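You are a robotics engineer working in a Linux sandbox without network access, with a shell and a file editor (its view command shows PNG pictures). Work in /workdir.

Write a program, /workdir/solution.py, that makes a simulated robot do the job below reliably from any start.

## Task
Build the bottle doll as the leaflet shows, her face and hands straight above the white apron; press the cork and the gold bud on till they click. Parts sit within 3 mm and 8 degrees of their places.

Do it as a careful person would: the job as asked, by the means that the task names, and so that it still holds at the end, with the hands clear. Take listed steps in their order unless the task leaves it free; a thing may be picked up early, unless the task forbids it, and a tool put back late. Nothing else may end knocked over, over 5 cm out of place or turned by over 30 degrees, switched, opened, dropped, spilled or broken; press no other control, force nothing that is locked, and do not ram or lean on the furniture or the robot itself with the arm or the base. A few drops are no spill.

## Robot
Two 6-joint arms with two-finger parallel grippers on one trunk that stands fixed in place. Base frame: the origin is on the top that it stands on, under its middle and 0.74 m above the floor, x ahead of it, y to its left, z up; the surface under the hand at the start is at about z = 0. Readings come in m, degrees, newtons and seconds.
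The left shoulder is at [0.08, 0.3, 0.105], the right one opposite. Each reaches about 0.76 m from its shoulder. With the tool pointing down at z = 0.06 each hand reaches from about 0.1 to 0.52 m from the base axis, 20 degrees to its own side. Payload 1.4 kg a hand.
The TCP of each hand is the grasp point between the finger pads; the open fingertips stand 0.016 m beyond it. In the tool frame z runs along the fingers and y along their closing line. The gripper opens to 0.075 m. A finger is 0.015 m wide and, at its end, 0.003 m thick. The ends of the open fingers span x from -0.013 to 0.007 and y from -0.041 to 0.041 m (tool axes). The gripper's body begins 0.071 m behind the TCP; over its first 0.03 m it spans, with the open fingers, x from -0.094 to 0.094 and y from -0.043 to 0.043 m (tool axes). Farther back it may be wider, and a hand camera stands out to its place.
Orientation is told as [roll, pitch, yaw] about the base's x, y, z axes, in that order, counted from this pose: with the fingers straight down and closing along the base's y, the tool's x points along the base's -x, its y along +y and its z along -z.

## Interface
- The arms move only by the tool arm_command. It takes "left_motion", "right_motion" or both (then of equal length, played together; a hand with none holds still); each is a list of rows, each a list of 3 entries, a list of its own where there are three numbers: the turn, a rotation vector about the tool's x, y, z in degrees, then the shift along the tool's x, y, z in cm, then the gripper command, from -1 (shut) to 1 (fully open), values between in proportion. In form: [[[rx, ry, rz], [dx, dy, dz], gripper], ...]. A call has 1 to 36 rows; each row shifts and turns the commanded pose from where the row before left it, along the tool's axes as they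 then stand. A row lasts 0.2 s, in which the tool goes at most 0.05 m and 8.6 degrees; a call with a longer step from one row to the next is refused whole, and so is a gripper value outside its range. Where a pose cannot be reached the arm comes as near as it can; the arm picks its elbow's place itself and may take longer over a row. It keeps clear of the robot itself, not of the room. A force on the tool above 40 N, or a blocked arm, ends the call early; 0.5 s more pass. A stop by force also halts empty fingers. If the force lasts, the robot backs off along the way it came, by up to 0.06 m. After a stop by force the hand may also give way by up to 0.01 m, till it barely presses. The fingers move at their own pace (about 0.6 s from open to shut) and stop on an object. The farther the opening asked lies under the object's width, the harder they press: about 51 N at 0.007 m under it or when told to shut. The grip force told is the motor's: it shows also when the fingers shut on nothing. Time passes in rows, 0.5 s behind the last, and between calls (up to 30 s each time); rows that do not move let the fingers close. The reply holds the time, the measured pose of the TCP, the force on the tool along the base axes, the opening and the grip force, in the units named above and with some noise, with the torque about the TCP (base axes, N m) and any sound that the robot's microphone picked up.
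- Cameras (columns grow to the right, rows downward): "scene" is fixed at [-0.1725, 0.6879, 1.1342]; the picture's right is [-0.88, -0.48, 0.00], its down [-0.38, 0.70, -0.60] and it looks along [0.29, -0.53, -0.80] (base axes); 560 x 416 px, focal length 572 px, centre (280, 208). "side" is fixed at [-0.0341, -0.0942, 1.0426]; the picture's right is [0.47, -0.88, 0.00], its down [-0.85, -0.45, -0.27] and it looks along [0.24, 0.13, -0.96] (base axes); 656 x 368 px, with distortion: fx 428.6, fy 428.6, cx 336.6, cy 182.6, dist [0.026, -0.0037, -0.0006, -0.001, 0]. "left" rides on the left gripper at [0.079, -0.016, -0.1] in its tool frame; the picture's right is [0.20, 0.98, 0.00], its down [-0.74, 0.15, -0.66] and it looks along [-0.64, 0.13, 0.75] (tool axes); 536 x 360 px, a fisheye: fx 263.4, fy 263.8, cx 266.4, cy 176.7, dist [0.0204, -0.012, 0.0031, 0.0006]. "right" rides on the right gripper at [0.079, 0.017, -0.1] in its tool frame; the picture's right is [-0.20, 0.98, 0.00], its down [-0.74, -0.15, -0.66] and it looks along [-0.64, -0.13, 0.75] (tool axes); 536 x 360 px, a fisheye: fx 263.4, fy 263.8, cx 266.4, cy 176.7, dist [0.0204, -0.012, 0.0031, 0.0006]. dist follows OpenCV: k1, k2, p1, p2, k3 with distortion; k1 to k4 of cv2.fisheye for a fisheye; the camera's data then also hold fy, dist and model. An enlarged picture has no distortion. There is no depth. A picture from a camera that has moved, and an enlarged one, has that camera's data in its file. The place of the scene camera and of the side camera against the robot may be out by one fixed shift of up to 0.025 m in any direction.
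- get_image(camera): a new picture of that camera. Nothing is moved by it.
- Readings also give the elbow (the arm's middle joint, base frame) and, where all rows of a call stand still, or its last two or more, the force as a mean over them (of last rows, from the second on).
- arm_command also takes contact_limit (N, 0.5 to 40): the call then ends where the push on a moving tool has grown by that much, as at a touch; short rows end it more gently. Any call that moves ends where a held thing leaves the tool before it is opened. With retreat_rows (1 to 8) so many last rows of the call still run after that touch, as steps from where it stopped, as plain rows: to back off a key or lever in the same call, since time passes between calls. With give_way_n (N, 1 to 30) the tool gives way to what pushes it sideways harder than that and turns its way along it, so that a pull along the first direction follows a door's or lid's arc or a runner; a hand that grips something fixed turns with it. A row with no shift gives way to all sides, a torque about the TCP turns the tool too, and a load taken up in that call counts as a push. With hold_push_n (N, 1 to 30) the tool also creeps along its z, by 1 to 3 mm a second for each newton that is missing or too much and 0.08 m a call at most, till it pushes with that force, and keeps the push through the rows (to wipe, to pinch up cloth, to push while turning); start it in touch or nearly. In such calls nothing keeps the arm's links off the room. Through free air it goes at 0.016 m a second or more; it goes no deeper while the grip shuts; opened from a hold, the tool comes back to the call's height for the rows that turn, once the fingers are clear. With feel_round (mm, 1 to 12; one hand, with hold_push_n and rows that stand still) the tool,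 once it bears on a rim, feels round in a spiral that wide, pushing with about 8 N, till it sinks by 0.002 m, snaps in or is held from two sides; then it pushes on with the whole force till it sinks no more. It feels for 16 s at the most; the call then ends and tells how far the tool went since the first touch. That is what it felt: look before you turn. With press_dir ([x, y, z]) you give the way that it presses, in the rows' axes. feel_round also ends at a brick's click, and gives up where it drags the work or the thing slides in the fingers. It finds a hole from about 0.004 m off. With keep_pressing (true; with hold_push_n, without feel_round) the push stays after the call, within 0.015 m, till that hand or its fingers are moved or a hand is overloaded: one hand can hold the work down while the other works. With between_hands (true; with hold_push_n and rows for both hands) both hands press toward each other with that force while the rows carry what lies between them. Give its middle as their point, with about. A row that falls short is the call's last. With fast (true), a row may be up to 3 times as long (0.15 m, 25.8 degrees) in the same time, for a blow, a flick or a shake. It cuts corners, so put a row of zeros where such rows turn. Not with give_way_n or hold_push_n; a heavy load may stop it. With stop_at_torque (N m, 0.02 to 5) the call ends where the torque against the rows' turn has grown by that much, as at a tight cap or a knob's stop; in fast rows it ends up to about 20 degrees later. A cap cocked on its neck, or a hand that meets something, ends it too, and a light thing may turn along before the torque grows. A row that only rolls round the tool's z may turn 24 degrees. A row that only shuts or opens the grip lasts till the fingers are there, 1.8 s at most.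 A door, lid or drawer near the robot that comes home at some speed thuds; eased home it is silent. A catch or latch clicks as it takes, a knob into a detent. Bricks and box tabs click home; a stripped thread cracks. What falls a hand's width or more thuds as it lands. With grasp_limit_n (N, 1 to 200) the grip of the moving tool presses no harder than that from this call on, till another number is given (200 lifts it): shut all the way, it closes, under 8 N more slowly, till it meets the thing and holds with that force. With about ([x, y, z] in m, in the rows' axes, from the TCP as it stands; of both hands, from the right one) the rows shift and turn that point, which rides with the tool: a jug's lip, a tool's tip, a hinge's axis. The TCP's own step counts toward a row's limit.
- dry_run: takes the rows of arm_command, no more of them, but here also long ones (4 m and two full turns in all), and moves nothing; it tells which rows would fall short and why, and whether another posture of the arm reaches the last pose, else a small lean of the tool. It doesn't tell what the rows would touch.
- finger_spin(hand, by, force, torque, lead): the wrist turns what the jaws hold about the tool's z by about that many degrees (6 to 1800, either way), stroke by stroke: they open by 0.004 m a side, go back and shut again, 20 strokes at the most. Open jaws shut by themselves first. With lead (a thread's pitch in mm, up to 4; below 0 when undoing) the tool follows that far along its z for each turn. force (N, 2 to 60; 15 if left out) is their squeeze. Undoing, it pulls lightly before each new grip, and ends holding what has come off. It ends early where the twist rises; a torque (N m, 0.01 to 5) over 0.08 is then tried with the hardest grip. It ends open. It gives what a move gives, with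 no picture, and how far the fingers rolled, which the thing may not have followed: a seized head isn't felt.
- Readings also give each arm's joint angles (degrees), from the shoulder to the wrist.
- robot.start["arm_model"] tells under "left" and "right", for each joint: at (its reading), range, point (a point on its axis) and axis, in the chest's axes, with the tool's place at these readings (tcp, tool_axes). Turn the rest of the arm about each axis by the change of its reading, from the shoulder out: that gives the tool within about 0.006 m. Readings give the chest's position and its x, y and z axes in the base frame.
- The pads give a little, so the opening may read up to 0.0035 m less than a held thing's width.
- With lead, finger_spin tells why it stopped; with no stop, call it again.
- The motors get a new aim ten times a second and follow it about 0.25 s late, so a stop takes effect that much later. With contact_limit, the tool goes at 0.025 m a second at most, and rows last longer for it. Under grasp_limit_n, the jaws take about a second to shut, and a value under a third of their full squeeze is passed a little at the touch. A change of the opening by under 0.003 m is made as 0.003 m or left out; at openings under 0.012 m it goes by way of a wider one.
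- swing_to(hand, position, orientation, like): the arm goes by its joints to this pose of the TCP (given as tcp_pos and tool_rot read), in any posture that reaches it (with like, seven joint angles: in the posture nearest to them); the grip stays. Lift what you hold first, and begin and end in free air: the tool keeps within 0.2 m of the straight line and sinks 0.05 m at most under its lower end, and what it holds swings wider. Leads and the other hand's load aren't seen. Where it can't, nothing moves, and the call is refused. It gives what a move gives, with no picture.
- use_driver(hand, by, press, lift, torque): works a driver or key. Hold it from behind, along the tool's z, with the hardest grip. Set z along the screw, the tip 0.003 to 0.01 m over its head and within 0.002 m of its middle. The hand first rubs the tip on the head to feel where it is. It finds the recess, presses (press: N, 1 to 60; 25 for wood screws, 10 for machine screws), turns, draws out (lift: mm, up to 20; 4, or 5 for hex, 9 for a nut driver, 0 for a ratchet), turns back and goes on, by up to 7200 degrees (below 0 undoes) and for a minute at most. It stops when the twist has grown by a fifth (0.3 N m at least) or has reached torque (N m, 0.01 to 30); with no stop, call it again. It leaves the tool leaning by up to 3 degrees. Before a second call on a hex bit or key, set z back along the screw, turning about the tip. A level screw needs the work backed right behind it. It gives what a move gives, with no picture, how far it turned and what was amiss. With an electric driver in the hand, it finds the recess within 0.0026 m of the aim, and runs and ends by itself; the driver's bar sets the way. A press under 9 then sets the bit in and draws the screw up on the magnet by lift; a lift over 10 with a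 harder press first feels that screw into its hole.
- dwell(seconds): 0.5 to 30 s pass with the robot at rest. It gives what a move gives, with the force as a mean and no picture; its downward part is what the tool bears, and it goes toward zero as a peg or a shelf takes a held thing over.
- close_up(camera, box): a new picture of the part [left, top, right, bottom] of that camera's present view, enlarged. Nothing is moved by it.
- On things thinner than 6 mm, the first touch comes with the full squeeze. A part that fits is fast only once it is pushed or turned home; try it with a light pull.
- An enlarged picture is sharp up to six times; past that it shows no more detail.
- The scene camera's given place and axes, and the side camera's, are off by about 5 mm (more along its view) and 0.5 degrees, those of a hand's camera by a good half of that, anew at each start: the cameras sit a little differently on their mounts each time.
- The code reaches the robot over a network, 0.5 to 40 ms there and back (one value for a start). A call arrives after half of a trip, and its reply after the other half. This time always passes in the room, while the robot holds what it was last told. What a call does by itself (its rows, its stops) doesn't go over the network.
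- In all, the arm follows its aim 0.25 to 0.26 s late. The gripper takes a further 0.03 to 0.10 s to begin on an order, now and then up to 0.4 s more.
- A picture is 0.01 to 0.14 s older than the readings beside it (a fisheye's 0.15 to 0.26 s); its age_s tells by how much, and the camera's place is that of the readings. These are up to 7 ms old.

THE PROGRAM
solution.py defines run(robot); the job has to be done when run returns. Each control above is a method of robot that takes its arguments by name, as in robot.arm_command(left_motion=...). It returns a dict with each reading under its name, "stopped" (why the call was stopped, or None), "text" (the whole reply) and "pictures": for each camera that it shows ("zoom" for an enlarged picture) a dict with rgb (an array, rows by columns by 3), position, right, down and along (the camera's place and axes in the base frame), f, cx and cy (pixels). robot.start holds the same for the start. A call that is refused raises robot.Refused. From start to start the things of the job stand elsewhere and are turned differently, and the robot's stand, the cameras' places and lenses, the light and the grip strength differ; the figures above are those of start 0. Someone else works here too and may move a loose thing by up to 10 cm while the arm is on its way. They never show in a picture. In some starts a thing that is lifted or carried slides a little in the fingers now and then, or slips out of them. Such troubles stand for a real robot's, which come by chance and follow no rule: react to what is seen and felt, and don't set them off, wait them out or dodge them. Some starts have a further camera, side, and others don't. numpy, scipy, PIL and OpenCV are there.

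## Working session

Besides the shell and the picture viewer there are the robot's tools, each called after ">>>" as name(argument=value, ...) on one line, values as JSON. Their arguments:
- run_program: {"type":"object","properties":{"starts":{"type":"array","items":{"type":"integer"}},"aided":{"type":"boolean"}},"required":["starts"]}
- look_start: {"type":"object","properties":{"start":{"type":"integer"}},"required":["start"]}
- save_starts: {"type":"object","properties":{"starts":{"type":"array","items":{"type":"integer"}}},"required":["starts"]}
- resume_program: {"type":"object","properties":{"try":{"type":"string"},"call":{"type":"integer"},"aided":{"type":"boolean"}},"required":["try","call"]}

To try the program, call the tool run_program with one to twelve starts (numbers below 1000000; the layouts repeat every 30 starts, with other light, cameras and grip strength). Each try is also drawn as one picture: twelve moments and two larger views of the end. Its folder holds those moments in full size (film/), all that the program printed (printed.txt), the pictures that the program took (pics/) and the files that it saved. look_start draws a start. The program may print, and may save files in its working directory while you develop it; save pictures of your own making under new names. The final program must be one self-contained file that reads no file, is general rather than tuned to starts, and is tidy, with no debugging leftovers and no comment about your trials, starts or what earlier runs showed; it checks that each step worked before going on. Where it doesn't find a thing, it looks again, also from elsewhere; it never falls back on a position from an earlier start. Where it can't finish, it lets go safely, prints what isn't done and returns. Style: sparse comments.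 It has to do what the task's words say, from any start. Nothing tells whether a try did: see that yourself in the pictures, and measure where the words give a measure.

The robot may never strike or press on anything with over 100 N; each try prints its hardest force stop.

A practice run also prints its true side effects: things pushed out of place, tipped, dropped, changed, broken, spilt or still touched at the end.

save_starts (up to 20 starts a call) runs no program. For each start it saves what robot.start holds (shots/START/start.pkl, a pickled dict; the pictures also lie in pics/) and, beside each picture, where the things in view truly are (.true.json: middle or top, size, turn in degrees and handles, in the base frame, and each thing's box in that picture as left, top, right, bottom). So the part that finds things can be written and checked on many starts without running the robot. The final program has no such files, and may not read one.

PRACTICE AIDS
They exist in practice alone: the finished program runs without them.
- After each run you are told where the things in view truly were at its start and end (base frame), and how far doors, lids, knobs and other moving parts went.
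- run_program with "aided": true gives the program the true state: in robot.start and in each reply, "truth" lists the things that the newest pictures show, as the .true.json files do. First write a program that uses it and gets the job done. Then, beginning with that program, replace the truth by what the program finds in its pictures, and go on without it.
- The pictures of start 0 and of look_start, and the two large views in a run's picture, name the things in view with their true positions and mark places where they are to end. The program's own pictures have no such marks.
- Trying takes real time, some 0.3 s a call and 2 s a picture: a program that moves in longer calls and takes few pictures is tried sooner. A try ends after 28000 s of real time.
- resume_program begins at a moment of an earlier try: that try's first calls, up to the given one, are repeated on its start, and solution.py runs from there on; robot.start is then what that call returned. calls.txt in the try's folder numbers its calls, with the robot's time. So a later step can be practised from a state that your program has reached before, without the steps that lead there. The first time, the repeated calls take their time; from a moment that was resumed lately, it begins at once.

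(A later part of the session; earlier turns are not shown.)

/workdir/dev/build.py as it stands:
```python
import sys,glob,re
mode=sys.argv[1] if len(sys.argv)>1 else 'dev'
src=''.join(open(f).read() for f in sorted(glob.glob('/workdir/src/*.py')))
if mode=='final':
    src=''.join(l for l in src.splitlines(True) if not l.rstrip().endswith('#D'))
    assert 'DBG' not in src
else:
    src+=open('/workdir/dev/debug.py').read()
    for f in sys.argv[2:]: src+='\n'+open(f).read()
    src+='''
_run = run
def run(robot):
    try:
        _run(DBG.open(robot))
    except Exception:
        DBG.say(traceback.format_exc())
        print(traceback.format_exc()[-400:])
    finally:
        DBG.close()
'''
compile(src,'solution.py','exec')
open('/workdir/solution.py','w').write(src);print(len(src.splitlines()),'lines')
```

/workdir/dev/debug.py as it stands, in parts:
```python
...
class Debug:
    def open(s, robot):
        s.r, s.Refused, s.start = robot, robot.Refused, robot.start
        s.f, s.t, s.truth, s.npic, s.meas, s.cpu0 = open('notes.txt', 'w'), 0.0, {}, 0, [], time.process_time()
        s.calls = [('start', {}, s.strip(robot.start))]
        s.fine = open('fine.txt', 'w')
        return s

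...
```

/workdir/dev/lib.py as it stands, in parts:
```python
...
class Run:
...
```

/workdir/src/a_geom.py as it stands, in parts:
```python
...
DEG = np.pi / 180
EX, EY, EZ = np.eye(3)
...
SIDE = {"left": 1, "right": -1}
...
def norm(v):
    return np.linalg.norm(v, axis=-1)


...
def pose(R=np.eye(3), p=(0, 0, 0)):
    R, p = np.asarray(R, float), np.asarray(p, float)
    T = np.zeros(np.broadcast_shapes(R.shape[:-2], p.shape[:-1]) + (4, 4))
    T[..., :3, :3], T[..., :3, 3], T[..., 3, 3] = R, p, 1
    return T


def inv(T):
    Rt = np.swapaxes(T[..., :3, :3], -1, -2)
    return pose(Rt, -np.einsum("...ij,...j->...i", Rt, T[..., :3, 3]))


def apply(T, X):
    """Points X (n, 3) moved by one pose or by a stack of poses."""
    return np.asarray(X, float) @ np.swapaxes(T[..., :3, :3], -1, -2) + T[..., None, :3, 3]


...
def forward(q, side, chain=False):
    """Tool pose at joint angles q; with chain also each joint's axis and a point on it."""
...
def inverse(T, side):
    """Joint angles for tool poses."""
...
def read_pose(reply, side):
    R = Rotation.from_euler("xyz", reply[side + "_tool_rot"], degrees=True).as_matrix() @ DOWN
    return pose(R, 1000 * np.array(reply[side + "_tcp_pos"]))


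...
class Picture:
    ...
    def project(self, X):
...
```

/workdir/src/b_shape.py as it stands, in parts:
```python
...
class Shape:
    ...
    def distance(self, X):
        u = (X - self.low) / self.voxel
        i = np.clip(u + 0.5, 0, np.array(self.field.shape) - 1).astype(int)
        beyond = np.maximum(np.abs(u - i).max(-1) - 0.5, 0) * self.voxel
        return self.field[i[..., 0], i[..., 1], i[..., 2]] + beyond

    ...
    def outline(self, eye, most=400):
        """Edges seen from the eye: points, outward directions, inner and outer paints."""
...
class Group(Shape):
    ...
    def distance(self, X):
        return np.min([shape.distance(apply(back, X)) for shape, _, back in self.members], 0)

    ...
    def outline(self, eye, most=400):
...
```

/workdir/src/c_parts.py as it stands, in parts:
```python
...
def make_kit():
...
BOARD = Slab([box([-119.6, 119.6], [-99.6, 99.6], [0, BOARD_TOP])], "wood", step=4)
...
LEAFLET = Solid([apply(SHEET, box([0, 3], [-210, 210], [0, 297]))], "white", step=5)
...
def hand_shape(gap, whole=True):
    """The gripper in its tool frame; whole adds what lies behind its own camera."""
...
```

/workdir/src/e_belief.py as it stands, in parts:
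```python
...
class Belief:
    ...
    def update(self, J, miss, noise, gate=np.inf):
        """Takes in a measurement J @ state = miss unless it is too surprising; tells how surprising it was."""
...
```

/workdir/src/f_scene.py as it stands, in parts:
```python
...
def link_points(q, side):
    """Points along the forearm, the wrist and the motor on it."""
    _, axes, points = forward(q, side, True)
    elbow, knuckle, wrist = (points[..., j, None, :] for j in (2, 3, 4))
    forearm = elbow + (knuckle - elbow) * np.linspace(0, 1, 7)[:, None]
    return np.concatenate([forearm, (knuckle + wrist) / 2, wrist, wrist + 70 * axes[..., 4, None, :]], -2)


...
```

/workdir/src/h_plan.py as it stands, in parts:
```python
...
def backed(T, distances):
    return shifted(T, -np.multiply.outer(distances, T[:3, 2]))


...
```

```bash
cd /workdir && awk '/DONE large pot/{p=1} p' runs/018_start120/fine.txt | cut -c1-190 | head -60; echo ......; awk '/DONE cork/{p=1} p' runs/018_start125/fine.txt | cut -c1-190 | head -70
```

```text
[486 748s c161] DONE large pot
[486 748s c163] plan small pot right None
[486 748s c180] plan small pot left 1.08
[491 781s c181]   reply: None [('left hand out of reach, approached as far as the arm can', 'row 8 (row 8: the arm would meet the other arm; short by 0.004 m and 1.0 degrees)')]
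[491 781s c181] SETBACK the left arm stopped: left hand out of reach, approached as far as the arm can
[491 781s c183] plan small pot right None
[491 781s c205] plan small pot left 3.09
[492 806s c205]   reply: None [('left hand out of reach, approached as far as the arm can', 'row 2 (row 2: the arm would meet the other arm; short by 0.004 m and 4.0 degrees)')]
[492 806s c205] SETBACK the left arm stopped: left hand out of reach, approached as far as the arm can
[492 806s c207] plan small pot right None
[492 806s c230] plan small pot left 5.45
[493 832s c230]   reply: None [('left hand out of reach, approached as far as the arm can', 'row 1 (row 1: the arm would meet the other arm; short by 0.022 m and 3.0 degrees)')]
[493 832s c230] SETBACK the left arm stopped: left hand out of reach, approached as far as the arm can
[493 832s c231] plan small pot right None
[493 832s c255] plan small pot left 7.46
[496 864s c255]   reply: None [('left hand out of reach, approached as far as the arm can', 'row 5 (row 5: the arm would meet the other arm; short by 0.01 m and 1.0 degrees)')]
[496 864s c255] SETBACK the left arm stopped: left hand out of reach, approached as far as the arm can
[496 864s c257] plan small pot right None
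[496 864s c282] plan small pot left 9.83
[498 894s c282]   reply: None [('left hand out of reach, approached as far as the arm can', 'row 4 (row 4: the arm would meet the other arm; short by 0.024 m and 2.0 degrees)')]
[498 894s c282] SETBACK the left arm stopped: left hand out of reach, approached as far as the arm can
[498 894s c284] plan small pot right None
[498 894s c310] plan small pot left 11.84
[500 929s c310]   reply: None [('left hand out of reach, approached as far as the arm can', 'row 14 (row 14: the arm would meet the other arm; short by 0.014 m and 2.0 degrees)')]
[500 929s c310] SETBACK the left arm stopped: left hand out of reach, approached as far as the arm can
[500 929s c312] plan small pot right None
[500 929s c335] plan small pot left 14.2
[502 960s c335]   reply: None [('left hand out of reach, approached as far as the arm can', 'row 14 (row 14: the arm would meet the other arm; short by 0.004 m and 0.0 degrees)')]
[502 960s c335] SETBACK the left arm stopped: left hand out of reach, approached as far as the arm can
[502 960s c337] plan small pot right None
[502 960s c363] plan small pot left 16.21
[505 996s c364]   reply: None [('left hand out of reach, approached as far as the arm can', 'row 4 (row 4: the arm would meet the other arm; short by 0.003 m and 0.0 degrees)')]
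[505 996s c364] SETBACK the left arm stopped: left hand out of reach, approached as far as the arm can
[505 996s c365] plan small pot right None
[505 996s c392] plan small pot left 18.57
[507 1028s c393]   reply: None [('left hand out of reach, approached as far as the arm can', 'row 4 (row 4: the arm would meet the other arm; short by 0.025 m and 2.0 degrees)')]
[507 1028s c393] SETBACK the left arm stopped: left hand out of reach, approached as far as the arm can
[507 1028s c394] plan small pot right None
[507 1028s c419] plan small pot left 20.58
[509 1061s c420]   reply: None [('left hand out of reach, approached as far as the arm can', 'row 14 (row 14: the arm would meet the other arm; short by 0.013 m and 2.0 degrees)')]
[509 1061s c420] SETBACK the left arm stopped: left hand out of reach, approached as far as the arm can
[509 1061s c421] plan small pot right None
[509 1061s c439] plan small pot left 22.94
[511 1088s c440]   reply: None [('left hand out of reach, approached as far as the arm can', 'row 15 (row 15: the arm would meet the other arm; short by 0.015 m and 1.0 degrees)')]
[511 1088s c440] SETBACK the left arm stopped: left hand out of reach, approached as far as the arm can
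[511 1088s c440] GIVE UP the small pot won't go into place
[513 1096s c440] end; pictures 135
......
[250 385s c106] DONE cork
[250 385s c106] plan head right None
[255 402s c111]    see p76 r head sc 0.37 n 307 pt 0.72 su 2.6 d 2.6 2.3 off[ 0.7 -3.5 -0.9] tilt 91.9/93 dyaw -98.3
[257 404s c111]    see p77 r head sc 0.38 n 308 pt 0.69 su 1.8 d 1.3 1.0 off[ 0.4 -3.8 -0.9] tilt 92.0/93 dyaw -98.3
[258 406s c111] grasp head right open 47 off[-1.6 -4.8 -0.9] tilt 92.0/88 dyaw -85.3 miss [-2.1 -5.7 -5.4] lag [-3.3  1.5 -7.3] lean 46
[259 408s c111] gap 0.0
[261 412s c111] SETBACK the grip on the head isn't right
[261 412s c111] plan head right None
[264 422s c113]    see p78 r head sc 0.03 n 280 pt 0.51 su -1.0 UNSEEN d 5.2 3.7 off[  4.4 -42.8  -0.9] tilt 92.0/39 dyaw -36.3
[265 422s c120] identify head [(0.17, 0.11, 87), (0.16, 0.1, 87), (0.16, 0.1, 86), (0.16, 0.11, 85), (0.15, 0.1, 85), (0.15, 0.11, 89)]
[265 422s c120]    see p79 r head sc 0.11 n 238 pt 0.79 su -2.0 UNSEEN d 0.0 0.0 
[266 430s c120] SETBACK the head isn't as it was
[286 465s c122] board left board 0.5193187
[286 465s c122] board right board 0.44438863
[286 465s c122]    see p87 l left board sc 0.62 n 290 pt 0.75 su 1.6 d 2.5 0.3 off[-0.6  1.1 -0.1] tilt 0.0/0 dyaw 0.4
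[286 465s c123]    see p87 l left board sc 0.70 n 284 pt 0.84 su 0.6 d 0.8 0.1 off[-0.6  0.9 -0.1] tilt 0.0/0 dyaw 0.5
[286 465s c123]    see p87 l left board sc 0.76 n 137 pt 0.91 su 0.5 d 0.6 0.2 off[-0.5  0.9 -0.1] tilt 0.0/0 dyaw 0.4
[286 465s c123]    see p87 l left board sc 0.75 n 112 pt 0.89 su 0.5 d 1.0 0.1 off[-0.5  0.9 -0.1] tilt 0.0/0 dyaw 0.4
[286 465s c123]    see p87 r right board sc 0.59 n 274 pt 0.71 su 1.2 d 1.3 0.4 off[ 0.4 -0.4 -0.1] tilt 0.0/0 dyaw -0.8
[286 465s c123]    see p87 r right board sc 0.67 n 145 pt 0.81 su 0.8 d 0.7 0.3 off[ 0.5 -0.5 -0.1] tilt 0.0/0 dyaw -0.8
[286 465s c123]    see p87 r right board sc 0.53 n 213 pt 0.63 su 1.8 d 1.7 0.4 off[ 0.4 -0.5 -0.1] tilt 0.0/0 dyaw -0.8
[286 465s c123]    see p87 r right board sc 0.75 n 68 pt 0.90 su 1.2 d 1.3 0.3 off[ 0.3 -0.6 -0.1] tilt 0.0/0 dyaw -0.9
[286 465s c123]    see p87 l left board sc 0.62 n 290 pt 0.75 su 1.2 d 1.7 0.2 off[-0.6  1.2 -0.1] tilt 0.0/0 dyaw 0.5
[286 465s c124]    see p87 l left board sc 0.70 n 284 pt 0.84 su 0.5 d 0.8 0.1 off[-0.6  1.1 -0.1] tilt 0.0/0 dyaw 0.5
[286 465s c124]    see p87 l left board sc 0.76 n 137 pt 0.91 su 0.5 d 0.5 0.2 off[-0.5  1.  -0.1] tilt 0.0/0 dyaw 0.4
[286 465s c124]    see p87 l left board sc 0.75 n 112 pt 0.89 su 0.5 d 1.0 0.1 off[-0.5  1.  -0.1] tilt 0.0/0 dyaw 0.4
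[286 465s c124]    see p87 r right board sc 0.60 n 274 pt 0.71 su 1.0 d 0.9 0.4 off[ 0.3 -0.2 -0.1] tilt 0.0/0 dyaw -0.9
[286 465s c124]    see p87 r right board sc 0.67 n 145 pt 0.81 su 0.7 d 0.4 0.2 off[ 0.4 -0.2 -0.1] tilt 0.0/0 dyaw -0.9
[286 465s c124]    see p87 r right board sc 0.53 n 214 pt 0.64 su 1.6 d 1.1 0.3 off[ 0.4 -0.2 -0.1] tilt 0.0/0 dyaw -0.9
[286 465s c124]    see p87 r right board sc 0.75 n 68 pt 0.89 su 0.8 d 0.8 0.2 off[ 0.3 -0.2 -0.1] tilt 0.0/0 dyaw -0.9
[286 465s c125]    see p87 l right board sc 0.56 n 243 pt 0.67 su 1.6 d 4.9 0.8 off[ 0.4 -0.1 -0.1] tilt 0.0/0 dyaw -0.9
[286 465s c125]    see p87 l right board sc 0.60 n 150 pt 0.72 su 2.4 d 2.5 0.4 off[ 0.5  0.2 -0.1] tilt 0.0/0 dyaw -0.9
[286 465s c125]    see p87 l right board sc 0.68 n 67 pt 0.81 su 1.9 d 1.3 0.9 off[ 0.5  0.4 -0.1] tilt 0.0/0 dyaw -0.9
[286 465s c125]    see p87 r left board sc 0.45 n 113 pt 0.54 su 3.7 d 3.8 0.8 off[-0.5  0.9 -0.1] tilt 0.0/0 dyaw 0.3
[286 465s c126] candidate head [ 468. -108.    0.] 0.67285687
[286 465s c126] candidate head [ 608. -184.    0.] 0.29305685
[286 465s c126] candidate head [ 408. -316.    0.] 0.23997654
[286 465s c126] candidate head [544. 516.   0.] 0.20832755
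[288 473s c134] identify head [(0.34, 0.26, 92), (0.34, 0.42, 38), (0.34, 0.26, 92), (0.34, 0.26, 92), (0.34, 0.26, 92), (0.33, 0.25, 89)]
[288 473s c134]    see p88 r head sc 0.26 n 322 pt 0.86 su -2.0 d 0.0 0.0 off[-1.9 -1.   4.1] tilt 91.9/39 dyaw -8.6
[288 473s c134] found head off[-1.9 -1.   4.1] tilt 91.9/39 dyaw -8.6
[288 473s c134] plan head right None
[291 487s c137]    see p89 r head sc 0.26 n 294 pt 0.88 su 1.4 d 1.6 1.2 off[-1.4 -1.   4. ] tilt 91.3/39 dyaw -9.1
[293 490s c137]    see p90 r head sc 0.26 n 249 pt 0.86 su 1.5 d 1.0 1.0 off[-1.2 -0.9  3.7] tilt 91.6/39 dyaw -9.5
[297 495s c137] grasp head right open 47 off[-2.2 -2.9  3.7] tilt 91.6/39 dyaw -3.5 miss [0.5 3.6 0.8] lag [-3.7  0.4 -6.7] lean 43
[298 496s c137] gap 36.2
[301 500s c138]    see p91 r head sc 0.24 n 229 pt 0.87 LOOSE su 2.0 d 5.5 6.6 off[-2.4 -0.1  5.6] tilt 87.8/35 dyaw -8.4
[301 500s c138] held head [ 2.3  0.9  1.3  4.5 -2.4  4.8] off[-2.4 -0.1  5.6] tilt 87.8/35 dyaw -8.4
[304 508s c139]    see p92 r head sc 0.33 n 270 pt 0.89 LOOSE su 1.8 d 6.1 13.1 off[-2.9 -0.4  0.2] tilt 7.8/58 dyaw -6.0
[313 520s c141]    see p93 r head sc 0.22 n 311 pt 0.88 su 6.0 d 12.0 11.8 off[-1.1  2.4 -1.1] tilt 9.6/39 dyaw 1.7
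[313 520s c141] SETBACK the head isn't as it was
[313 520s c141] plan head right 0.7
[316 527s c142]    see p94 r head sc 0.13 n 291 pt 0.76 su -1.0 UNSEEN d 3.4 1.7 off[-1.1  2.4 -1.1] tilt 9.6/39 dyaw 1.7
[317 527s c148] identify head [(0.39, 0.31, 98), (0.38, 0.41, 38), (0.38, 0.3, 98), (0.38, 0.42, 38), (0.28, 0.3, 103), (0.28, 0.3, 103)]
[317 527s c148]    see p95 r head sc 0.31 n 332 pt 0.81 su -2.0 d 0.0 0.0 off[-2.1  1.8  3.3] tilt 97.6/39 dyaw 24.4
[318 535s c148] SETBACK the head isn't as it was
[318 535s c149] plan head right None
[322 546s c153]    see p96 r head sc 0.27 n 297 pt 0.87 su 1.5 d 2.7 0.5 off[-2.8  1.9  4.1] tilt 97.6/39 dyaw 24.2
[324 548s c154]    see p97 r head sc 0.29 n 278 pt 0.87 su 1.6 d 1.3 0.3 off[-2.9  2.1  4.4] tilt 97.5/39 dyaw 24.2
[326 552s c154] grasp head right open 47 off[-2.9  2.1  4.4] tilt 97.5/39 dyaw 24.2 miss [-0.6  0.1  0.2] lag [-1.4  2.1 -1.5] lean 38
[327 553s c154] gap 38.3
[330 557s c154]    see p98 r head sc 0.38 n 225 pt 0.86 su 2.1 d 2.6 6.2 off[-2.2  1.9  5.9] tilt 101.3/42 dyaw 26.3
[330 557s c154] held head [ 0.6 -0.2  0.3 -1.6  5.5 -0.5] off[-2.2  1.9  5.9] tilt 101.3/42 dyaw 26.3
[333 565s c155]    see p99 r head sc 0.33 n 227 pt 0.84 su 1.0 d 0.3 0.3 off[-3.6  5.9  1.2] tilt 19.2/45 dyaw 33.5
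[342 576s c156]    see p100 r head sc 0.23 n 281 pt 0.82 LOOSE su 4.1 d 9.6 26.9 off[-5.4  5.6  2.2] tilt 31.0/39 dyaw 5.6
[342 576s c156] SETBACK the head isn't as it was
[342 576s c157] plan head right 1.27
[346 586s c158]    see p101 r head sc 0.22 n 282 pt 0.86 su 2.5 d 4.2 1.0 off[-3.8  3.6  2.5] tilt 31.4/39 dyaw 6.0
[348 588s c158]    see p102 r head sc 0.20 n 271 pt 0.83 su 1.3 d 1.5 0.5 off[-3.   3.8  2.3] tilt 31.3/39 dyaw 5.9
[352 593s c158] grasp head right open 47 off[-3.   3.8  2.3] tilt 31.3/39 dyaw 5.9 miss [-1.  -0.6 -1.5] lag [-1.2  6.4 -4.8] lean 35
```

```bash
cd /workdir && cat dev/show.py | head -50; grep -n "head" runs/018_start125/fine.txt | head -12 | cut -c1-200; C=4 S=380 python3 dev/show.py 018_start125 76 76r 77 77r 88 88r 91 93
```

```text
# show.py run pic[:name] ... : pictures with the fitted outlines
exec(open('/workdir/dev/lib.py').read())
kit=make_kit();SH={n:p.shape for n,p in kit.items()};SH.update({'left board':BOARD,'right board':BOARD,'leaflet':LEAFLET})
size=int(os.environ.get('S',400));ims=[];r=None
for a in sys.argv[1:]:
    if not a[0].isdigit() or '_' in a: r=Run('runs/'+a);continue
    n=int(a.rstrip('r'));pic=r.pic(n);s=size/pic.size[1];im=cv2.resize(pic.rgb[...,::-1],None,fx=s,fy=s,interpolation=cv2.INTER_AREA)
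    y=14
    for m in r.meas:
        if m['pic']==n and m['name'] in SH:
            X=SH[m['name']].outline(inv(m['T'])[:3,3],500)[0]
            if a[-1]!='r':
                for u in (pic.project(apply(m['T'],X))+.5)*s: cv2.circle(im,(int(u[0]),int(u[1])),0,(0,255,0) if m['seen'] else (255,0,255),-1)
            cv2.putText(im,f"{n} {m['side'][0]} {m['name']} {m['score']:.2f} {m['paint']:.2f}",(3,y),0,.45,(0,255,255));y+=15
    ims.append(im[:,max(0,(im.shape[1]-size)//2):][:,:size] if pic.model is None and im.shape[1]<=size+4 else cv2.resize(im,(size,size)))
cols=int(os.environ.get('C',3));ims=[cv2.resize(i,(size,size)) for i in ims];ims+=[ims[0]*0]*(-len(ims)%cols)
cv2.imwrite('/tmp/a.png',np.vstack([np.hstack(ims[i:i+cols]) for i in range(0,len(ims),cols)]))
55:[42 94s c41] candidate head [ 472. -148.    0.] 0.58430606
56:[42 94s c41] candidate head [ 400. -316.    0.] 0.31403452
57:[42 94s c41] candidate head [ 608. -188.    0.] 0.28646865
58:[42 94s c41] candidate head [548. 520.   0.] 0.20023929
59:[44 100s c49] identify head [(0.42, 0.37, 91), (0.42, 0.37, 91), (0.42, 0.37, 91), (0.42, 0.37, 91), (0.42, 0.37, 91), (0.42, 0.37, 91)]
60:[44 100s c49]    see p18 r head sc 0.37 n 381 pt 0.84 su -2.0 d 0.0 0.0 off[-0.2 -2.2  1.2] tilt 91.2/93 dyaw -98.2
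61:[44 100s c49] found head off[-0.2 -2.2  1.2] tilt 91.2/93 dyaw -98.2
239:[250 385s c106] plan head right None
240:[255 402s c111]    see p76 r head sc 0.37 n 307 pt 0.72 su 2.6 d 2.6 2.3 off[ 0.7 -3.5 -0.9] tilt 91.9/93 dyaw -98.3
241:[257 404s c111]    see p77 r head sc 0.38 n 308 pt 0.69 su 1.8 d 1.3 1.0 off[ 0.4 -3.8 -0.9] tilt 92.0/93 dyaw -98.3
242:[258 406s c111] grasp head right open 47 off[-1.6 -4.8 -0.9] tilt 92.0/88 dyaw -85.3 miss [-2.1 -5.7 -5.4] lag [-3.3  1.5 -7.3] lean 46
244:[261 412s c111] SETBACK the grip on the head isn't right
```

View /tmp/a.png

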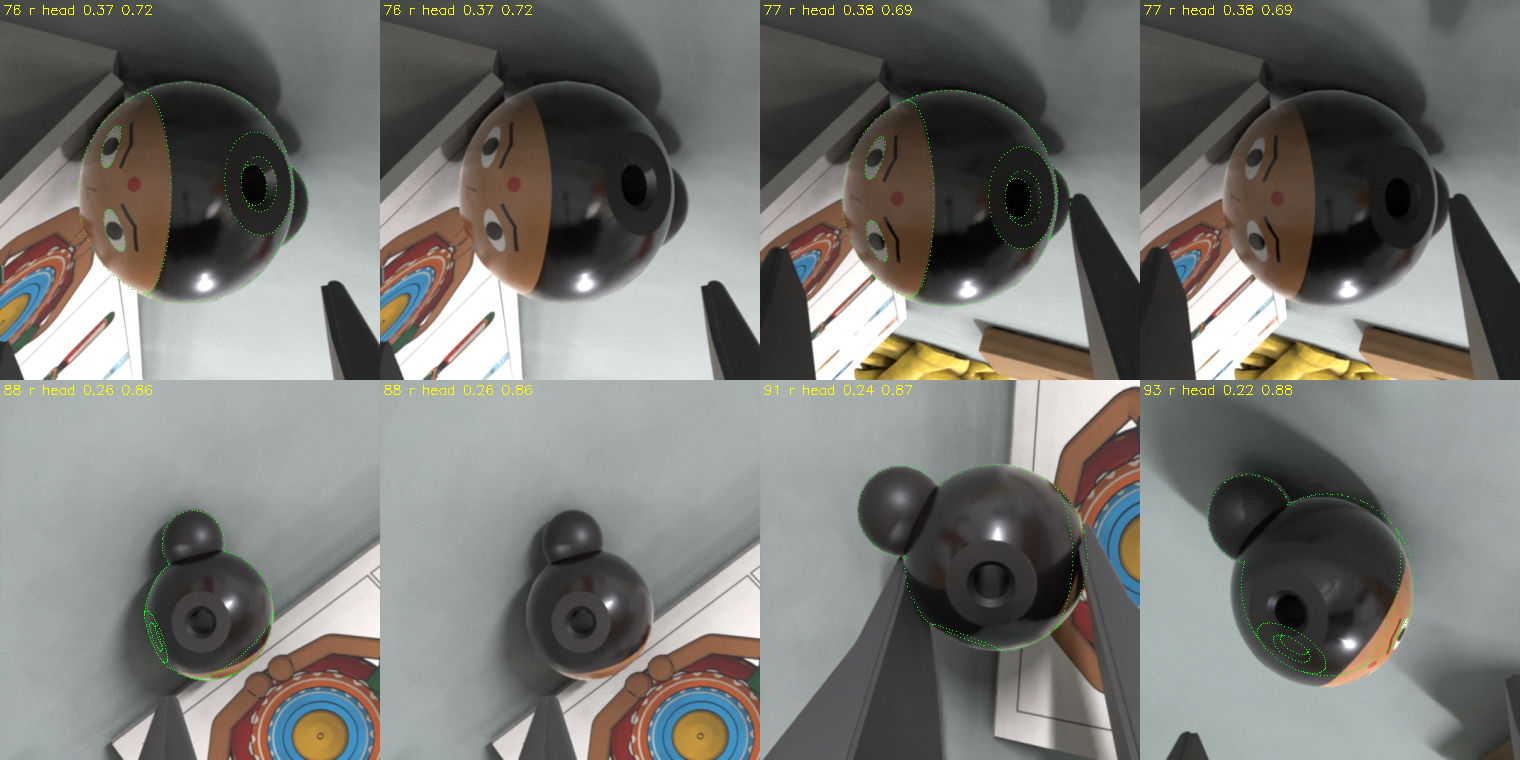

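```bash
cd /workdir && cat dev/lib.py | head -70; sed -n 1,200p dev/build.py | grep -n "log\|pickle" | head -20; cat runs/018_start125/calls.txt | awk '$2>=398 && $2<=413' | head; grep -n "" runs/018_start125/calls.txt | sed -n 252,264p | cut -c1-200
```

```text
import pickle,time,sys,glob,os,json
for f in sorted(glob.glob('/workdir/src/*.py')): exec(compile(open(f).read(),f,'exec'))
exec(open('/workdir/dev/debug.py').read())
np.set_printoptions(precision=2,suppress=True,linewidth=200)
_s=open('/workdir/dev/models.py').read();exec(_s[_s.index('def overlay'):])
class Quiet:
    def __getattr__(s,n): return lambda *a,**k: ''
DBG=Quiet()
def rgb_of(f): return cv2.imread(f)[...,::-1].copy()
class Run:
    def __init__(s,d):
        s.dir=d;L=pickle.load(open(d+'/log.pkl','rb'));s.calls,s.meas=L['calls'],L['meas']
        s.files=sorted(f for f in glob.glob(d+'/pics/*.png') if not os.path.basename(f).startswith('000_'))
        s.files.sort(key=lambda f:int(os.path.basename(f).split('_')[0]))
        s.piccalls=[i for i,c in enumerate(s.calls) if c[0] in('get_image','close_up')]
        s.start=s.calls[0][2]
        for k,p in s.start['pictures'].items():
            if os.path.exists(f'{d}/pics/000_{k}.png'): p['rgb']=rgb_of(f'{d}/pics/000_{k}.png')
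    def data(s,n):
        c=s.calls[s.piccalls[n-1]];d=dict(list(c[2]['pictures'].values())[0]);d['rgb']=rgb_of(s.files[n-1]);return d,c[1]['camera']
    def pic(s,n): return Picture(*s.data(n))
    def reply(s,n):
        return next(c[2] for c in s.calls[s.piccalls[n-1]::-1] if 'left_tcp_pos' in c[2])
    def truth(s,n=None):
        out={}
        for c in s.calls[:1 if n is None else s.piccalls[n-1]+1]: out.update({TRUE[t['name']]:t for t in c[2].get('truth',[]) if t['name'] in TRUE})
        return out
def scatter(panels,cols,size=(260,200)):
    ims=[]
    for title,x,y,lim in panels:
        im=np.full((size[1],size[0],3),255,np.uint8);x0,x1,y0,y1=lim
        P=lambda a,b:(int((a-x0)/(x1-x0)*size[0]),int((y1-b)/(y1-y0)*size[1]))
        cv2.line(im,P(x0,0),P(x1,0),(190,)*3);cv2.line(im,P(0,y0),P(0,y1),(190,)*3);cv2.rectangle(im,(0,0),size,(0,0,0))
        for a,b in zip(x,y): cv2.circle(im,P(a,np.clip(b,y0,y1)),2,(200,0,0),-1)
        cv2.putText(im,title,(4,14),0,.45,(0,0,0));ims.append(im)
    cv2.imwrite('/tmp/a.png',np.vstack([np.hstack(ims[i:i+cols]) for i in range(0,len(ims),cols)]))
253 398.2 s arm_command
254 401.7 s arm_command
255 401.7 s close_up
256 404.2 s arm_command
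257 404.2 s close_up
258 406.3 s arm_command
259 407.8 s arm_command
260 409.3 s arm_command
261 411.9 s arm_command
252:252 395.3 s arm_command
253:253 398.2 s arm_command
254:254 401.7 s arm_command
255:255 401.7 s close_up
256:256 404.2 s arm_command
257:257 404.2 s close_up
258:258 406.3 s arm_command
259:259 407.8 s arm_command
260:260 409.3 s arm_command
261:261 411.9 s arm_command
262:262 415.7 s arm_command
263:263 422.5 s arm_command
264:264 422.5 s close_up
```

```bash
cd /workdir && cat dev/debug.py | head -90; cat > /tmp/q.py <<'E'
exec(open('/workdir/dev/lib.py').read())
r=Run('runs/018_start125')
for i in range(253,262):
    c=r.calls[i];d=c[2]
    if 'right_tcp_pos' in d:
        print(i,c[0],np.array(d['right_tcp_pos'])*1000,d['right_tool_rot'],d['right_contact_force'],d['right_finger_gap'],[ (t['centre'],t['tilt'],t['yaw']) for t in d.get('truth',[]) if 'head' in t['name']], len(c[1].get('right_motion',[])))
print([m.keys() for m in r.meas if m['pic']==77])
print([(t['centre'],t['yaw']) for t in r.start['truth'] if 'leaf' in t['name']])
E
python3 /tmp/q.py; grep -h "leaflet" runs/018_start125/*.txt | head -5 | cut -c1-200
```

```text
import pickle, time, traceback
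np.set_printoptions(precision=1, suppress=True, linewidth=220)
TRUE = {'doll head': 'head', 'yarn pad': 'pad', 'large water pot': 'large pot', 'small water pot': 'small pot', 'gold bud': 'bud',
        'dress bottle': 'bottle', 'yarn sash': 'sash', 'bodice': 'bodice', 'pearl necklace': 'necklace', 'long-stemmed cork': 'cork',
        'bodice board': 'left board', 'bead board': 'right board', 'doll leaflet': 'leaflet'}
BBOX = {'head': [-5.8, 0, 18], 'bodice': [5.0, 0, 14], 'cork': [0, 0, 48.2], 'left board': [0, 0, 9], 'right board': [0, 0, 14],
        'leaflet': [89.5, 0, 133], 'bottle': [0, 0, 65], 'sash': [0, 0, 5], 'necklace': [0, 0, 4.5], 'pad': [0, 0, 4],
        'large pot': [0, 0, 14], 'small pot': [0, 0, 11], 'bud': [0, 0, 11]}


class Debug:
    def open(s, robot):
        s.r, s.Refused, s.start = robot, robot.Refused, robot.start
        s.f, s.t, s.truth, s.npic, s.meas, s.cpu0 = open('notes.txt', 'w'), 0.0, {}, 0, [], time.process_time()
        s.calls = [('start', {}, s.strip(robot.start))]
        s.fine = open('fine.txt', 'w')
        return s

    def strip(s, r):
        for t in r.get('truth', []):
            if t['name'] in TRUE:
                s.truth[TRUE[t['name']]] = t
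        s.t = r.get('t', s.t)
        out = dict(r)
        out['pictures'] = {k: {a: b for a, b in p.items() if a != 'rgb'} for k, p in r.get('pictures', {}).items()}
        return out

    def __getattr__(s, n):
        if n not in ('arm_command', 'get_image', 'close_up', 'dwell', 'dry_run'):
            raise AttributeError(n)

        def f(**k):
            r = getattr(s.r, n)(**k)
            s.calls.append((n, k, s.strip(r)))
            s.npic += n in ('get_image', 'close_up')
            odd = [x for x in r if not x.startswith(('left_', 'right_', 'chest')) and x not in ('stopped', 'text', 't', 'truth', 'pictures') and 'times;' not in x and 'joints allow' not in x and x != 'taken' and 'so far' not in x]
            if r.get('stopped') or odd:
                s.say('  reply:', r.get('stopped'), [(x, r[x]) for x in odd])
            return r
        return f

    def enough(s):
        s.setbacks = s.__dict__.get('setbacks', 0) + 1
        return s.setbacks > 11 or s.t > 1500

    def head(s):
        return f'[{len(s.calls) - 1} {s.t:.0f}s c{time.process_time() - s.cpu0:.0f}]'

    def say(s, *a):
        print(s.head(), *a, file=s.f, flush=True)
        s.note(*a)

    def note(s, *a):
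        print(s.head(), *a, file=s.fine, flush=True)

    def off(s, scene, name):
        if name not in s.truth or name not in scene.parent:
            return ''
        t, T = s.truth[name], scene.where(name)
        d = apply(T, [BBOX[name]])[0] - 1000 * np.array(t['centre'])
        yaw = wrap(bearing(T[:3, 0]) - (t['yaw'] + (90 if name.endswith(('board', 'leaflet')) else -90)) * DEG) / DEG
        return f"off{d} tilt {tilt_of(T) / DEG:.1f}/{t['tilt']}" + (f' dyaw {yaw:.1f}' if name in ('bottle', 'bodice', 'head', 'left board', 'right board', 'leaflet') else '')

    def measured(s, scene, pic, name, M, fit, paint, loose, surprise, seen):
        side = pic.camera
        d = untwist(inv(M) @ fit.T)
        s.note(f'   see p{s.npic} {side[0]} {name} sc {fit.score:.2f} n {fit.count} pt {paint:.2f} {"LOOSE " * loose}su {surprise:.1f} '
               f'{"" if seen else "UNSEEN "}d {norm(d[:3]):.1f} {norm(d[3:]) / DEG:.1f}', s.off(scene, name))
        back = inv(scene.where(side + ' camera'))
        s.meas.append(dict(pic=getattr(pic, 'number', s.npic), call=len(s.calls) - 1, side=side, name=name, M=M, T=fit.T, score=fit.score, count=fit.count, paint=paint,
                           seen=seen, gap=dict(scene.gap), gain=pic.gain, camera=inv(back), parent=scene.parent.get(name),
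                           poses={n: back @ scene.where(n) for n in scene.things() + list(SIDE)}, truth=s.truth.get(name)))

    def close(s):
        s.say('end; pictures', s.npic)
        pickle.dump(dict(calls=s.calls, meas=s.meas), open('log.pkl', 'wb'))


DBG = Debug()
253 arm_command [ 512.2 -203.5  500.1] [-94.1, -44.7, 125.2] [-2.4, 0.1, -2.5] 0.0467 [([0.475, -0.145, 0.017], 93, 140.0)] 12
254 arm_command [ 467.9 -193.6   63.4] [-26.7, -40.2, 111.7] [-0.5, -0.2, 0.1] 0.0467 [([0.475, -0.145, 0.017], 93, 140.0)] 15
256 arm_command [ 473.8 -176.5   42.9] [-28.1, -39.7, 112.9] [0.4, -0.8, 0.8] 0.0467 [([0.475, -0.145, 0.017], 93, 140.0)] 7
258 arm_command [ 479.3 -161.2   34. ] [-28.9, -39.2, 113.5] [0.4, -2.5, 2.7] 0.0467 [([0.477, -0.144, 0.017], 88, 127.0)] 6
259 arm_command [ 478.6 -161.    29.8] [-28.6, -39.3, 113.5] [-0.1, -0.1, 1.2] 0.0 [([0.471, -0.106, 0.017], 39, 78.0)] 3
260 arm_command [ 477.9 -160.7   28.5] [-28.6, -39.3, 113.5] [-0.4, 0.4, 0.3] 0.0466 [([0.471, -0.106, 0.017], 39, 78.0)] 3
261 arm_command [ 465.6 -193.4   52.7] [-26.7, -39.2, 112.2] [0.5, 0.2, -1.1] 0.0466 [([0.471, -0.106, 0.017], 39, 78.0)] 10
[dict_keys(['pic', 'call', 'side', 'name', 'M', 'T', 'score', 'count', 'paint', 'seen', 'gap', 'gain', 'camera', 'parent', 'poses', 'truth'])]
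[([0.605, 0.042, 0.133], -94.0)]
[32 55s c18] leaflet 1.8488324
```

```bash
cd /workdir && cat > /tmp/q.py <<'E'
exec(open('/workdir/dev/lib.py').read())
r=Run('runs/018_start125');kit=make_kit();SH={n:p.shape for n,p in kit.items()};SH.update({'left board':BOARD,'right board':BOARD,'leaflet':LEAFLET})
m=[m for m in r.meas if m['pic']==77][0]
P={n:m['camera']@T for n,T in m['poses'].items()}
H=backed(P['right'],-20);print(H,P['head'],P['leaflet'],sep='\n')
hand=hand_shape(47)
for n in SH:
    if n in P:
        X=SH[n].points if n in kit else SH[n].creases[:,:3]
        Y=apply(inv(H)@P[n],X);d=hand.distance(Y);i=d.argmin()
        if d[i]<30: print(n,d[i],'tool',Y[i],'own',X[i])
V=apply(H,hand.V);i=V[:,2].argsort()[:4];print('lowest',V[i],hand.V[i])
d=LEAFLET.distance(apply(inv(P['leaflet']),V));i=d.argsort()[:3];print('leaflet',d[i],hand.V[i])
print(inv(P['head'])@H)
q=inverse(H,'right');print(q/DEG, link_points(q,'right'))
pic=r.pic(77);im=pic.rgb[...,::-1].copy();fs=hand_shape(47,False);T=m['poses']['right']
for u in pic.project(apply(T,fs.outline(inv(T)[:3,3],500)[0])): cv2.circle(im,(int(u[0]),int(u[1])),1,(0,255,0),-1)
T=m['poses']['right']@pose(p=20*EZ)
for u in pic.project(apply(T,fs.outline(inv(T)[:3,3],500)[0])): cv2.circle(im,(int(u[0]),int(u[1])),1,(0,255,255),-1)
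cv2.imwrite('/tmp/a.png',im)
E
python3 /tmp/q.py; ls runs/018_start125/film | head -20
```

```text
[[   0.35   -0.91    0.21  479.  ]
 [  -0.71   -0.11    0.69 -163.1 ]
 [  -0.61   -0.39   -0.69   27.49]
 [   0.      0.      0.      1.  ]]
[[   0.63   -0.25   -0.74  492.31]
 [  -0.7     0.23   -0.67 -140.74]
 [   0.34    0.94   -0.03   18.64]
 [   0.      0.      0.      1.  ]]
[[  1.     0.05   0.   517.3 ]
 [ -0.05   1.    -0.    43.94]
 [  0.    -0.     1.     0.  ]
 [  0.     0.     0.     1.  ]]
head 1.27896271559883 tool [ 0.42 22.21 13.2 ] own [-11.09  -4.63  33.68]
large pot 29.392426876546097 tool [  39.     80.41 -104.39] own [-0.72 14.54 26.24]
right board 10.35027856718743 tool [ 82.47  44.33 -79.65] own [119.6 -99.6  15. ]
leaflet 10.596958780263206 tool [ 17.37 -36.1    7.35] own [  13.26 -210.     26.03]
lowest [[ 460.5  -160.48    2.66]
 [ 463.15 -160.16    3.8 ]
 [ 457.33 -152.17   10.01]
 [ 459.15 -151.95   10.79]] [[ 6.8  26.35 15.  ]
 [ 6.8  23.45 15.  ]
 [-4.7  25.45 15.  ]
 [-4.7  23.45 15.  ]]
leaflet [ 9.06 10.88 16.73] [[  6.8  -26.35  15.  ]
 [  6.8  -23.45  15.  ]
 [ -4.7  -25.45  15.  ]]
[[ 0.52 -0.63 -0.58 10.34]
 [-0.82 -0.17 -0.55  6.61]
 [ 0.25  0.76 -0.6  24.6 ]
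 [ 0.    0.    0.    1.  ]]
[  8.25  21.51 109.18  25.09  40.81 -88.3 ] [[ 175.57 -283.25  350.72]
 [ 212.67 -277.87  331.69]
 [ 249.76 -272.5   312.65]
 [ 286.86 -267.12  293.62]
 [ 323.96 -261.75  274.58]
 [ 361.05 -256.37  255.55]
 [ 398.15 -250.99  236.51]
 [ 413.17 -248.82  202.77]
 [ 428.2  -246.64  169.03]
 [ 491.37 -237.48  197.75]]
00_0s.png
01_28s.png
02_68s.png
03_100s.png
04_143s.png
05_180s.png
06_239s.png
07_297s.png
08_369s.png
09_458s.png
10_602s.png
11_723s.png
```

View /tmp/a.png

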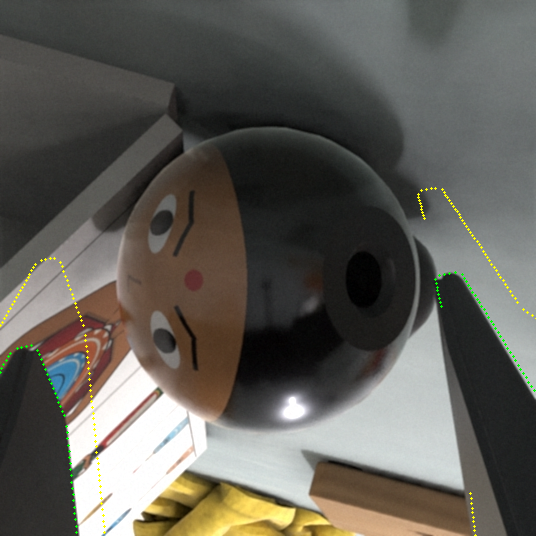

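```bash
cd /workdir && python3 - <<'E'
import glob,re,numpy as np
rows=[]
for d in sorted(glob.glob('runs/01[4568]_start*')):
    L=open(d+'/notes.txt').read().split('\n')
    for i,l in enumerate(L):
        m=re.search(r'grasp ([a-z ]+) (left|right) open (\d+).*miss \[([^]]*)\] lag \[([^]]*)\]',l)
        if m:
            miss=np.array(m[4].split(),float);lag=np.array(m[5].split(),float)
            rows.append((np.linalg.norm(miss),np.linalg.norm(lag),d[5:],m[1],m[3],miss,lag,L[i+1][-10:],L[i+2][16:70]))
print(len(rows),np.percentile([r[0] for r in rows],[50,90,97,99]).round(1))
for r in sorted(rows,key=lambda r:-r[0])[:14]: print(f'{r[0]:.1f} {r[1]:.1f}',*r[2:])
E
grep -h "small pot" runs/014_start60/notes.txt | cut -c1-150 | head -5
cat > /tmp/q.py <<'E'
exec(open('/workdir/dev/lib.py').read())
r=Run('runs/018_start120')
for i in list(range(486,512)):
    c=r.calls[i];d=c[2]
    if 'left_tcp_pos' in d and any('out of reach' in k for k in d):
        qs={s:inverse(read_pose(d,s),s) for s in SIDE}
        print(i,np.array(d['left_tcp_pos'])*1000,(qs['left']/DEG).round(),'elbow',np.array(d['left_elbow'])*1000)
        L=link_points(qs['left'],'left');pts=forward(qs['right'],'right',True)[2]
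        R=link_points(qs['right'],'right');U=pts[1]+np.linspace(0,1,7)[:,None]*(pts[2]-pts[1])
        V=apply(read_pose(d,'left'),hand_shape(50).V)
        D=lambda A,B:(lambda M:(round(M.min()),np.unravel_index(M.argmin(),M.shape)[0].item(),np.unravel_index(M.argmin(),M.shape)[1].item()))(norm(A[:,None]-B))
        print('   link-link',D(L,R),'link-upper',D(L,U),'hand-upper',D(V,U),'hand-link',D(V,R))
print(qs['right']/DEG,pts)
E
python3 /tmp/q.py
```

```text
518 [0.8 1.4 2.4 4.9]
16.0 15.4 014_start61 bud 39 [ -2.7 -13.1  -8.7] [-4.3 13.3 -6.4] 9] gap 0.0 SETBACK the grip on the bud isn't right
8.1 8.2 018_start125 head 47 [-2.1 -5.7 -5.4] [-3.3  1.5 -7.3] 1] gap 0.0 SETBACK the grip on the head isn't right
7.3 7.4 016_start95 small pot 53 [-5.1 -5.1 -1.3] [-5.6  2.8 -4. ] ] gap 29.4 held small pot [ 3.8  0.   0.  -0.6 -0.2 -0.1] off[-0.
7.1 7.0 016_start95 bud 39 [-4.9 -4.8 -1.7] [-5.   1.8 -4.6] ] gap 15.2 held bud [ 3.9 -0.1  1.1 -0.6 -0.1  0.1] off[0.8 0.  0
5.0 9.4 016_start95 head 47 [-3.3 -1.4 -3.5] [-7.4 -5.2 -2.6] 5] gap 0.0 SETBACK the grip on the head isn't right
5.0 9.2 014_start71 pad 50 [-4.3 -2.1 -1.3] [-4.5  3.5 -7.2] ] gap 26.4 held pad [ 3.8 -0.2  0.3  0.5  0.4 -0.2] off[ 5.8 -1.6
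4.9 9.1 016_start95 head 61 [ 1.1 -1.8 -4.4] [-7.6  3.6 -3.5] ] gap 37.8 held head [-0.8  0.5  2.7  0.2 -0.6  0.7] off[ 0.3 -3.
4.7 8.6 015_start72 small pot 53 [ 3.2 -2.7 -2.1] [5.2 6.8 0.9] ] gap 30.3 held small pot [-1.1  0.4 -0.1  1.  -0.1 -1.1] off[-2.
4.6 8.5 015_start66 bud 31 [ 3.  -3.3 -1.3] [-6.3 -2.3 -5.3] ] gap 15.2 held bud [-2.7  1.7  5.3 -0.8  4.9  1.3] off[-2.6  0.6
4.3 8.5 014_start62 sash 63 [-2.3 -1.8 -3.1] [-3.5  1.2 -7.7] ] gap 40.6 eld sash [ 1.9 -0.   3.3 -0.9  0.8  0.1] off[0.4 0.5 0
3.7 7.7 018_start125 head 47 [0.5 3.6 0.8] [-3.7  0.4 -6.7] ] gap 36.2 held head [ 2.3  0.9  1.3  4.5 -2.4  4.8] off[-2.4 -0.
3.6 8.4 018_start120 large pot 63 [-2.8 -0.1  2.2] [-7.4 -3.5 -1.7] ] gap 39.2 held large pot [ 2.5 -0.1 -2.3  0.   0.4  0.1] off[ 0.
3.0 8.9 014_start75 small pot 39 [-2.9 -0.1 -0.9] [-3.1 -7.1 -4.3] ] gap 30.8 held small pot [2.9 0.1 0.3 0.  0.8 0.3] off[-0.5 -1. 
3.0 8.2 018_start125 head 53 [-1.5 -1.6 -2. ] [ 0.1  6.4 -5.2] ] gap 37.4 SETBACK the head isn't as it was
[52 120s c51] found small pot off[-2.6 -1.6  0. ] tilt 0.0/0
491 [ 161.7 -293.1  115.3] [-76.  40.  68.  21. -20.  21.] elbow [105.1 116.9 309.1]
   link-link (164, 9, 2) link-upper (167, 9, 4) hand-upper (53, 51, 3) hand-link (153, 56, 0)
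492 [ 161.5 -292.5  113. ] [-76.  40.  68.  21. -20.  21.] elbow [105.1 117.  307.9]
   link-link (165, 9, 2) link-upper (166, 9, 4) hand-upper (53, 51, 2) hand-link (155, 56, 0)
493 [ 161.1 -292.3  111.8] [-76.  40.  68.  21. -20.  21.] elbow [105.1 117.  307.9]
   link-link (166, 9, 2) link-upper (166, 9, 4) hand-upper (52, 51, 2) hand-link (155, 56, 0)
496 [ 158.9 -288.6  105.6] [-74.  46.  55.  36. -32.  35.] elbow [118.2  96.8 287. ]
   link-link (177, 9, 3) link-upper (183, 8, 3) hand-upper (54, 51, 2) hand-link (163, 56, 0)
498 [ 155.5 -286.5  134.8] [-77.  38.  66.  25. -20.  20.] elbow [102.  122.9 313. ]
   link-link (152, 9, 2) link-upper (168, 9, 4) hand-upper (50, 51, 3) hand-link (135, 56, 1)
500 [ 162.3 -296.2  111.5] [-74.  47.  54.  34. -31.  34.] elbow [117.9  96.  287. ]
   link-link (174, 9, 3) link-upper (183, 8, 3) hand-upper (55, 11, 0) hand-link (161, 56, 0)
502 [ 160.1 -289.    99.8] [-76.  41.  69.  21. -21.  21.] elbow [106.9 114.1 306.1]
   link-link (174, 9, 2) link-upper (167, 9, 4) hand-upper (49, 51, 2) hand-link (165, 56, 0)
505 [ 160.5 -292.1  118.3] [-74.  46.  53.  36. -31.  35.] elbow [117.1  98.  287.9]
   link-link (169, 9, 3) link-upper (184, 8, 3) hand-upper (54, 11, 0) hand-link (154, 50, 0)
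507 [ 154.9 -284.6  135.3] [-77.  37.  66.  25. -20.  20.] elbow [102.  123.9 314.9]
   link-link (153, 9, 2) link-upper (169, 9, 4) hand-upper (50, 51, 3) hand-link (134, 50, 0)
509 [ 162.  -297.4  113.3] [-74.  47.  54.  34. -31.  34.] elbow [117.9  95.9 286.1]
   link-link (172, 9, 3) link-upper (182, 8, 3) hand-upper (54, 11, 0) hand-link (159, 50, 0)
511 [ 160.6 -286.3   98.9] [-76.  40.  69.  21. -22.  21.] elbow [106.8 116.  307.1]
   link-link (176, 9, 2) link-upper (169, 9, 4) hand-upper (50, 51, 2) hand-link (166, 56, 0)
[-21.29 -14.21  90.5   70.39  11.03 -15.37] [[  60.   -300.    105.1 ]
 [  78.63 -307.26  105.1 ]
 [  18.23 -283.72  361.02]
 [ 226.75 -364.99  477.39]
 [ 264.63 -379.75  415.56]
 [ 264.63 -379.75  415.56]]
```

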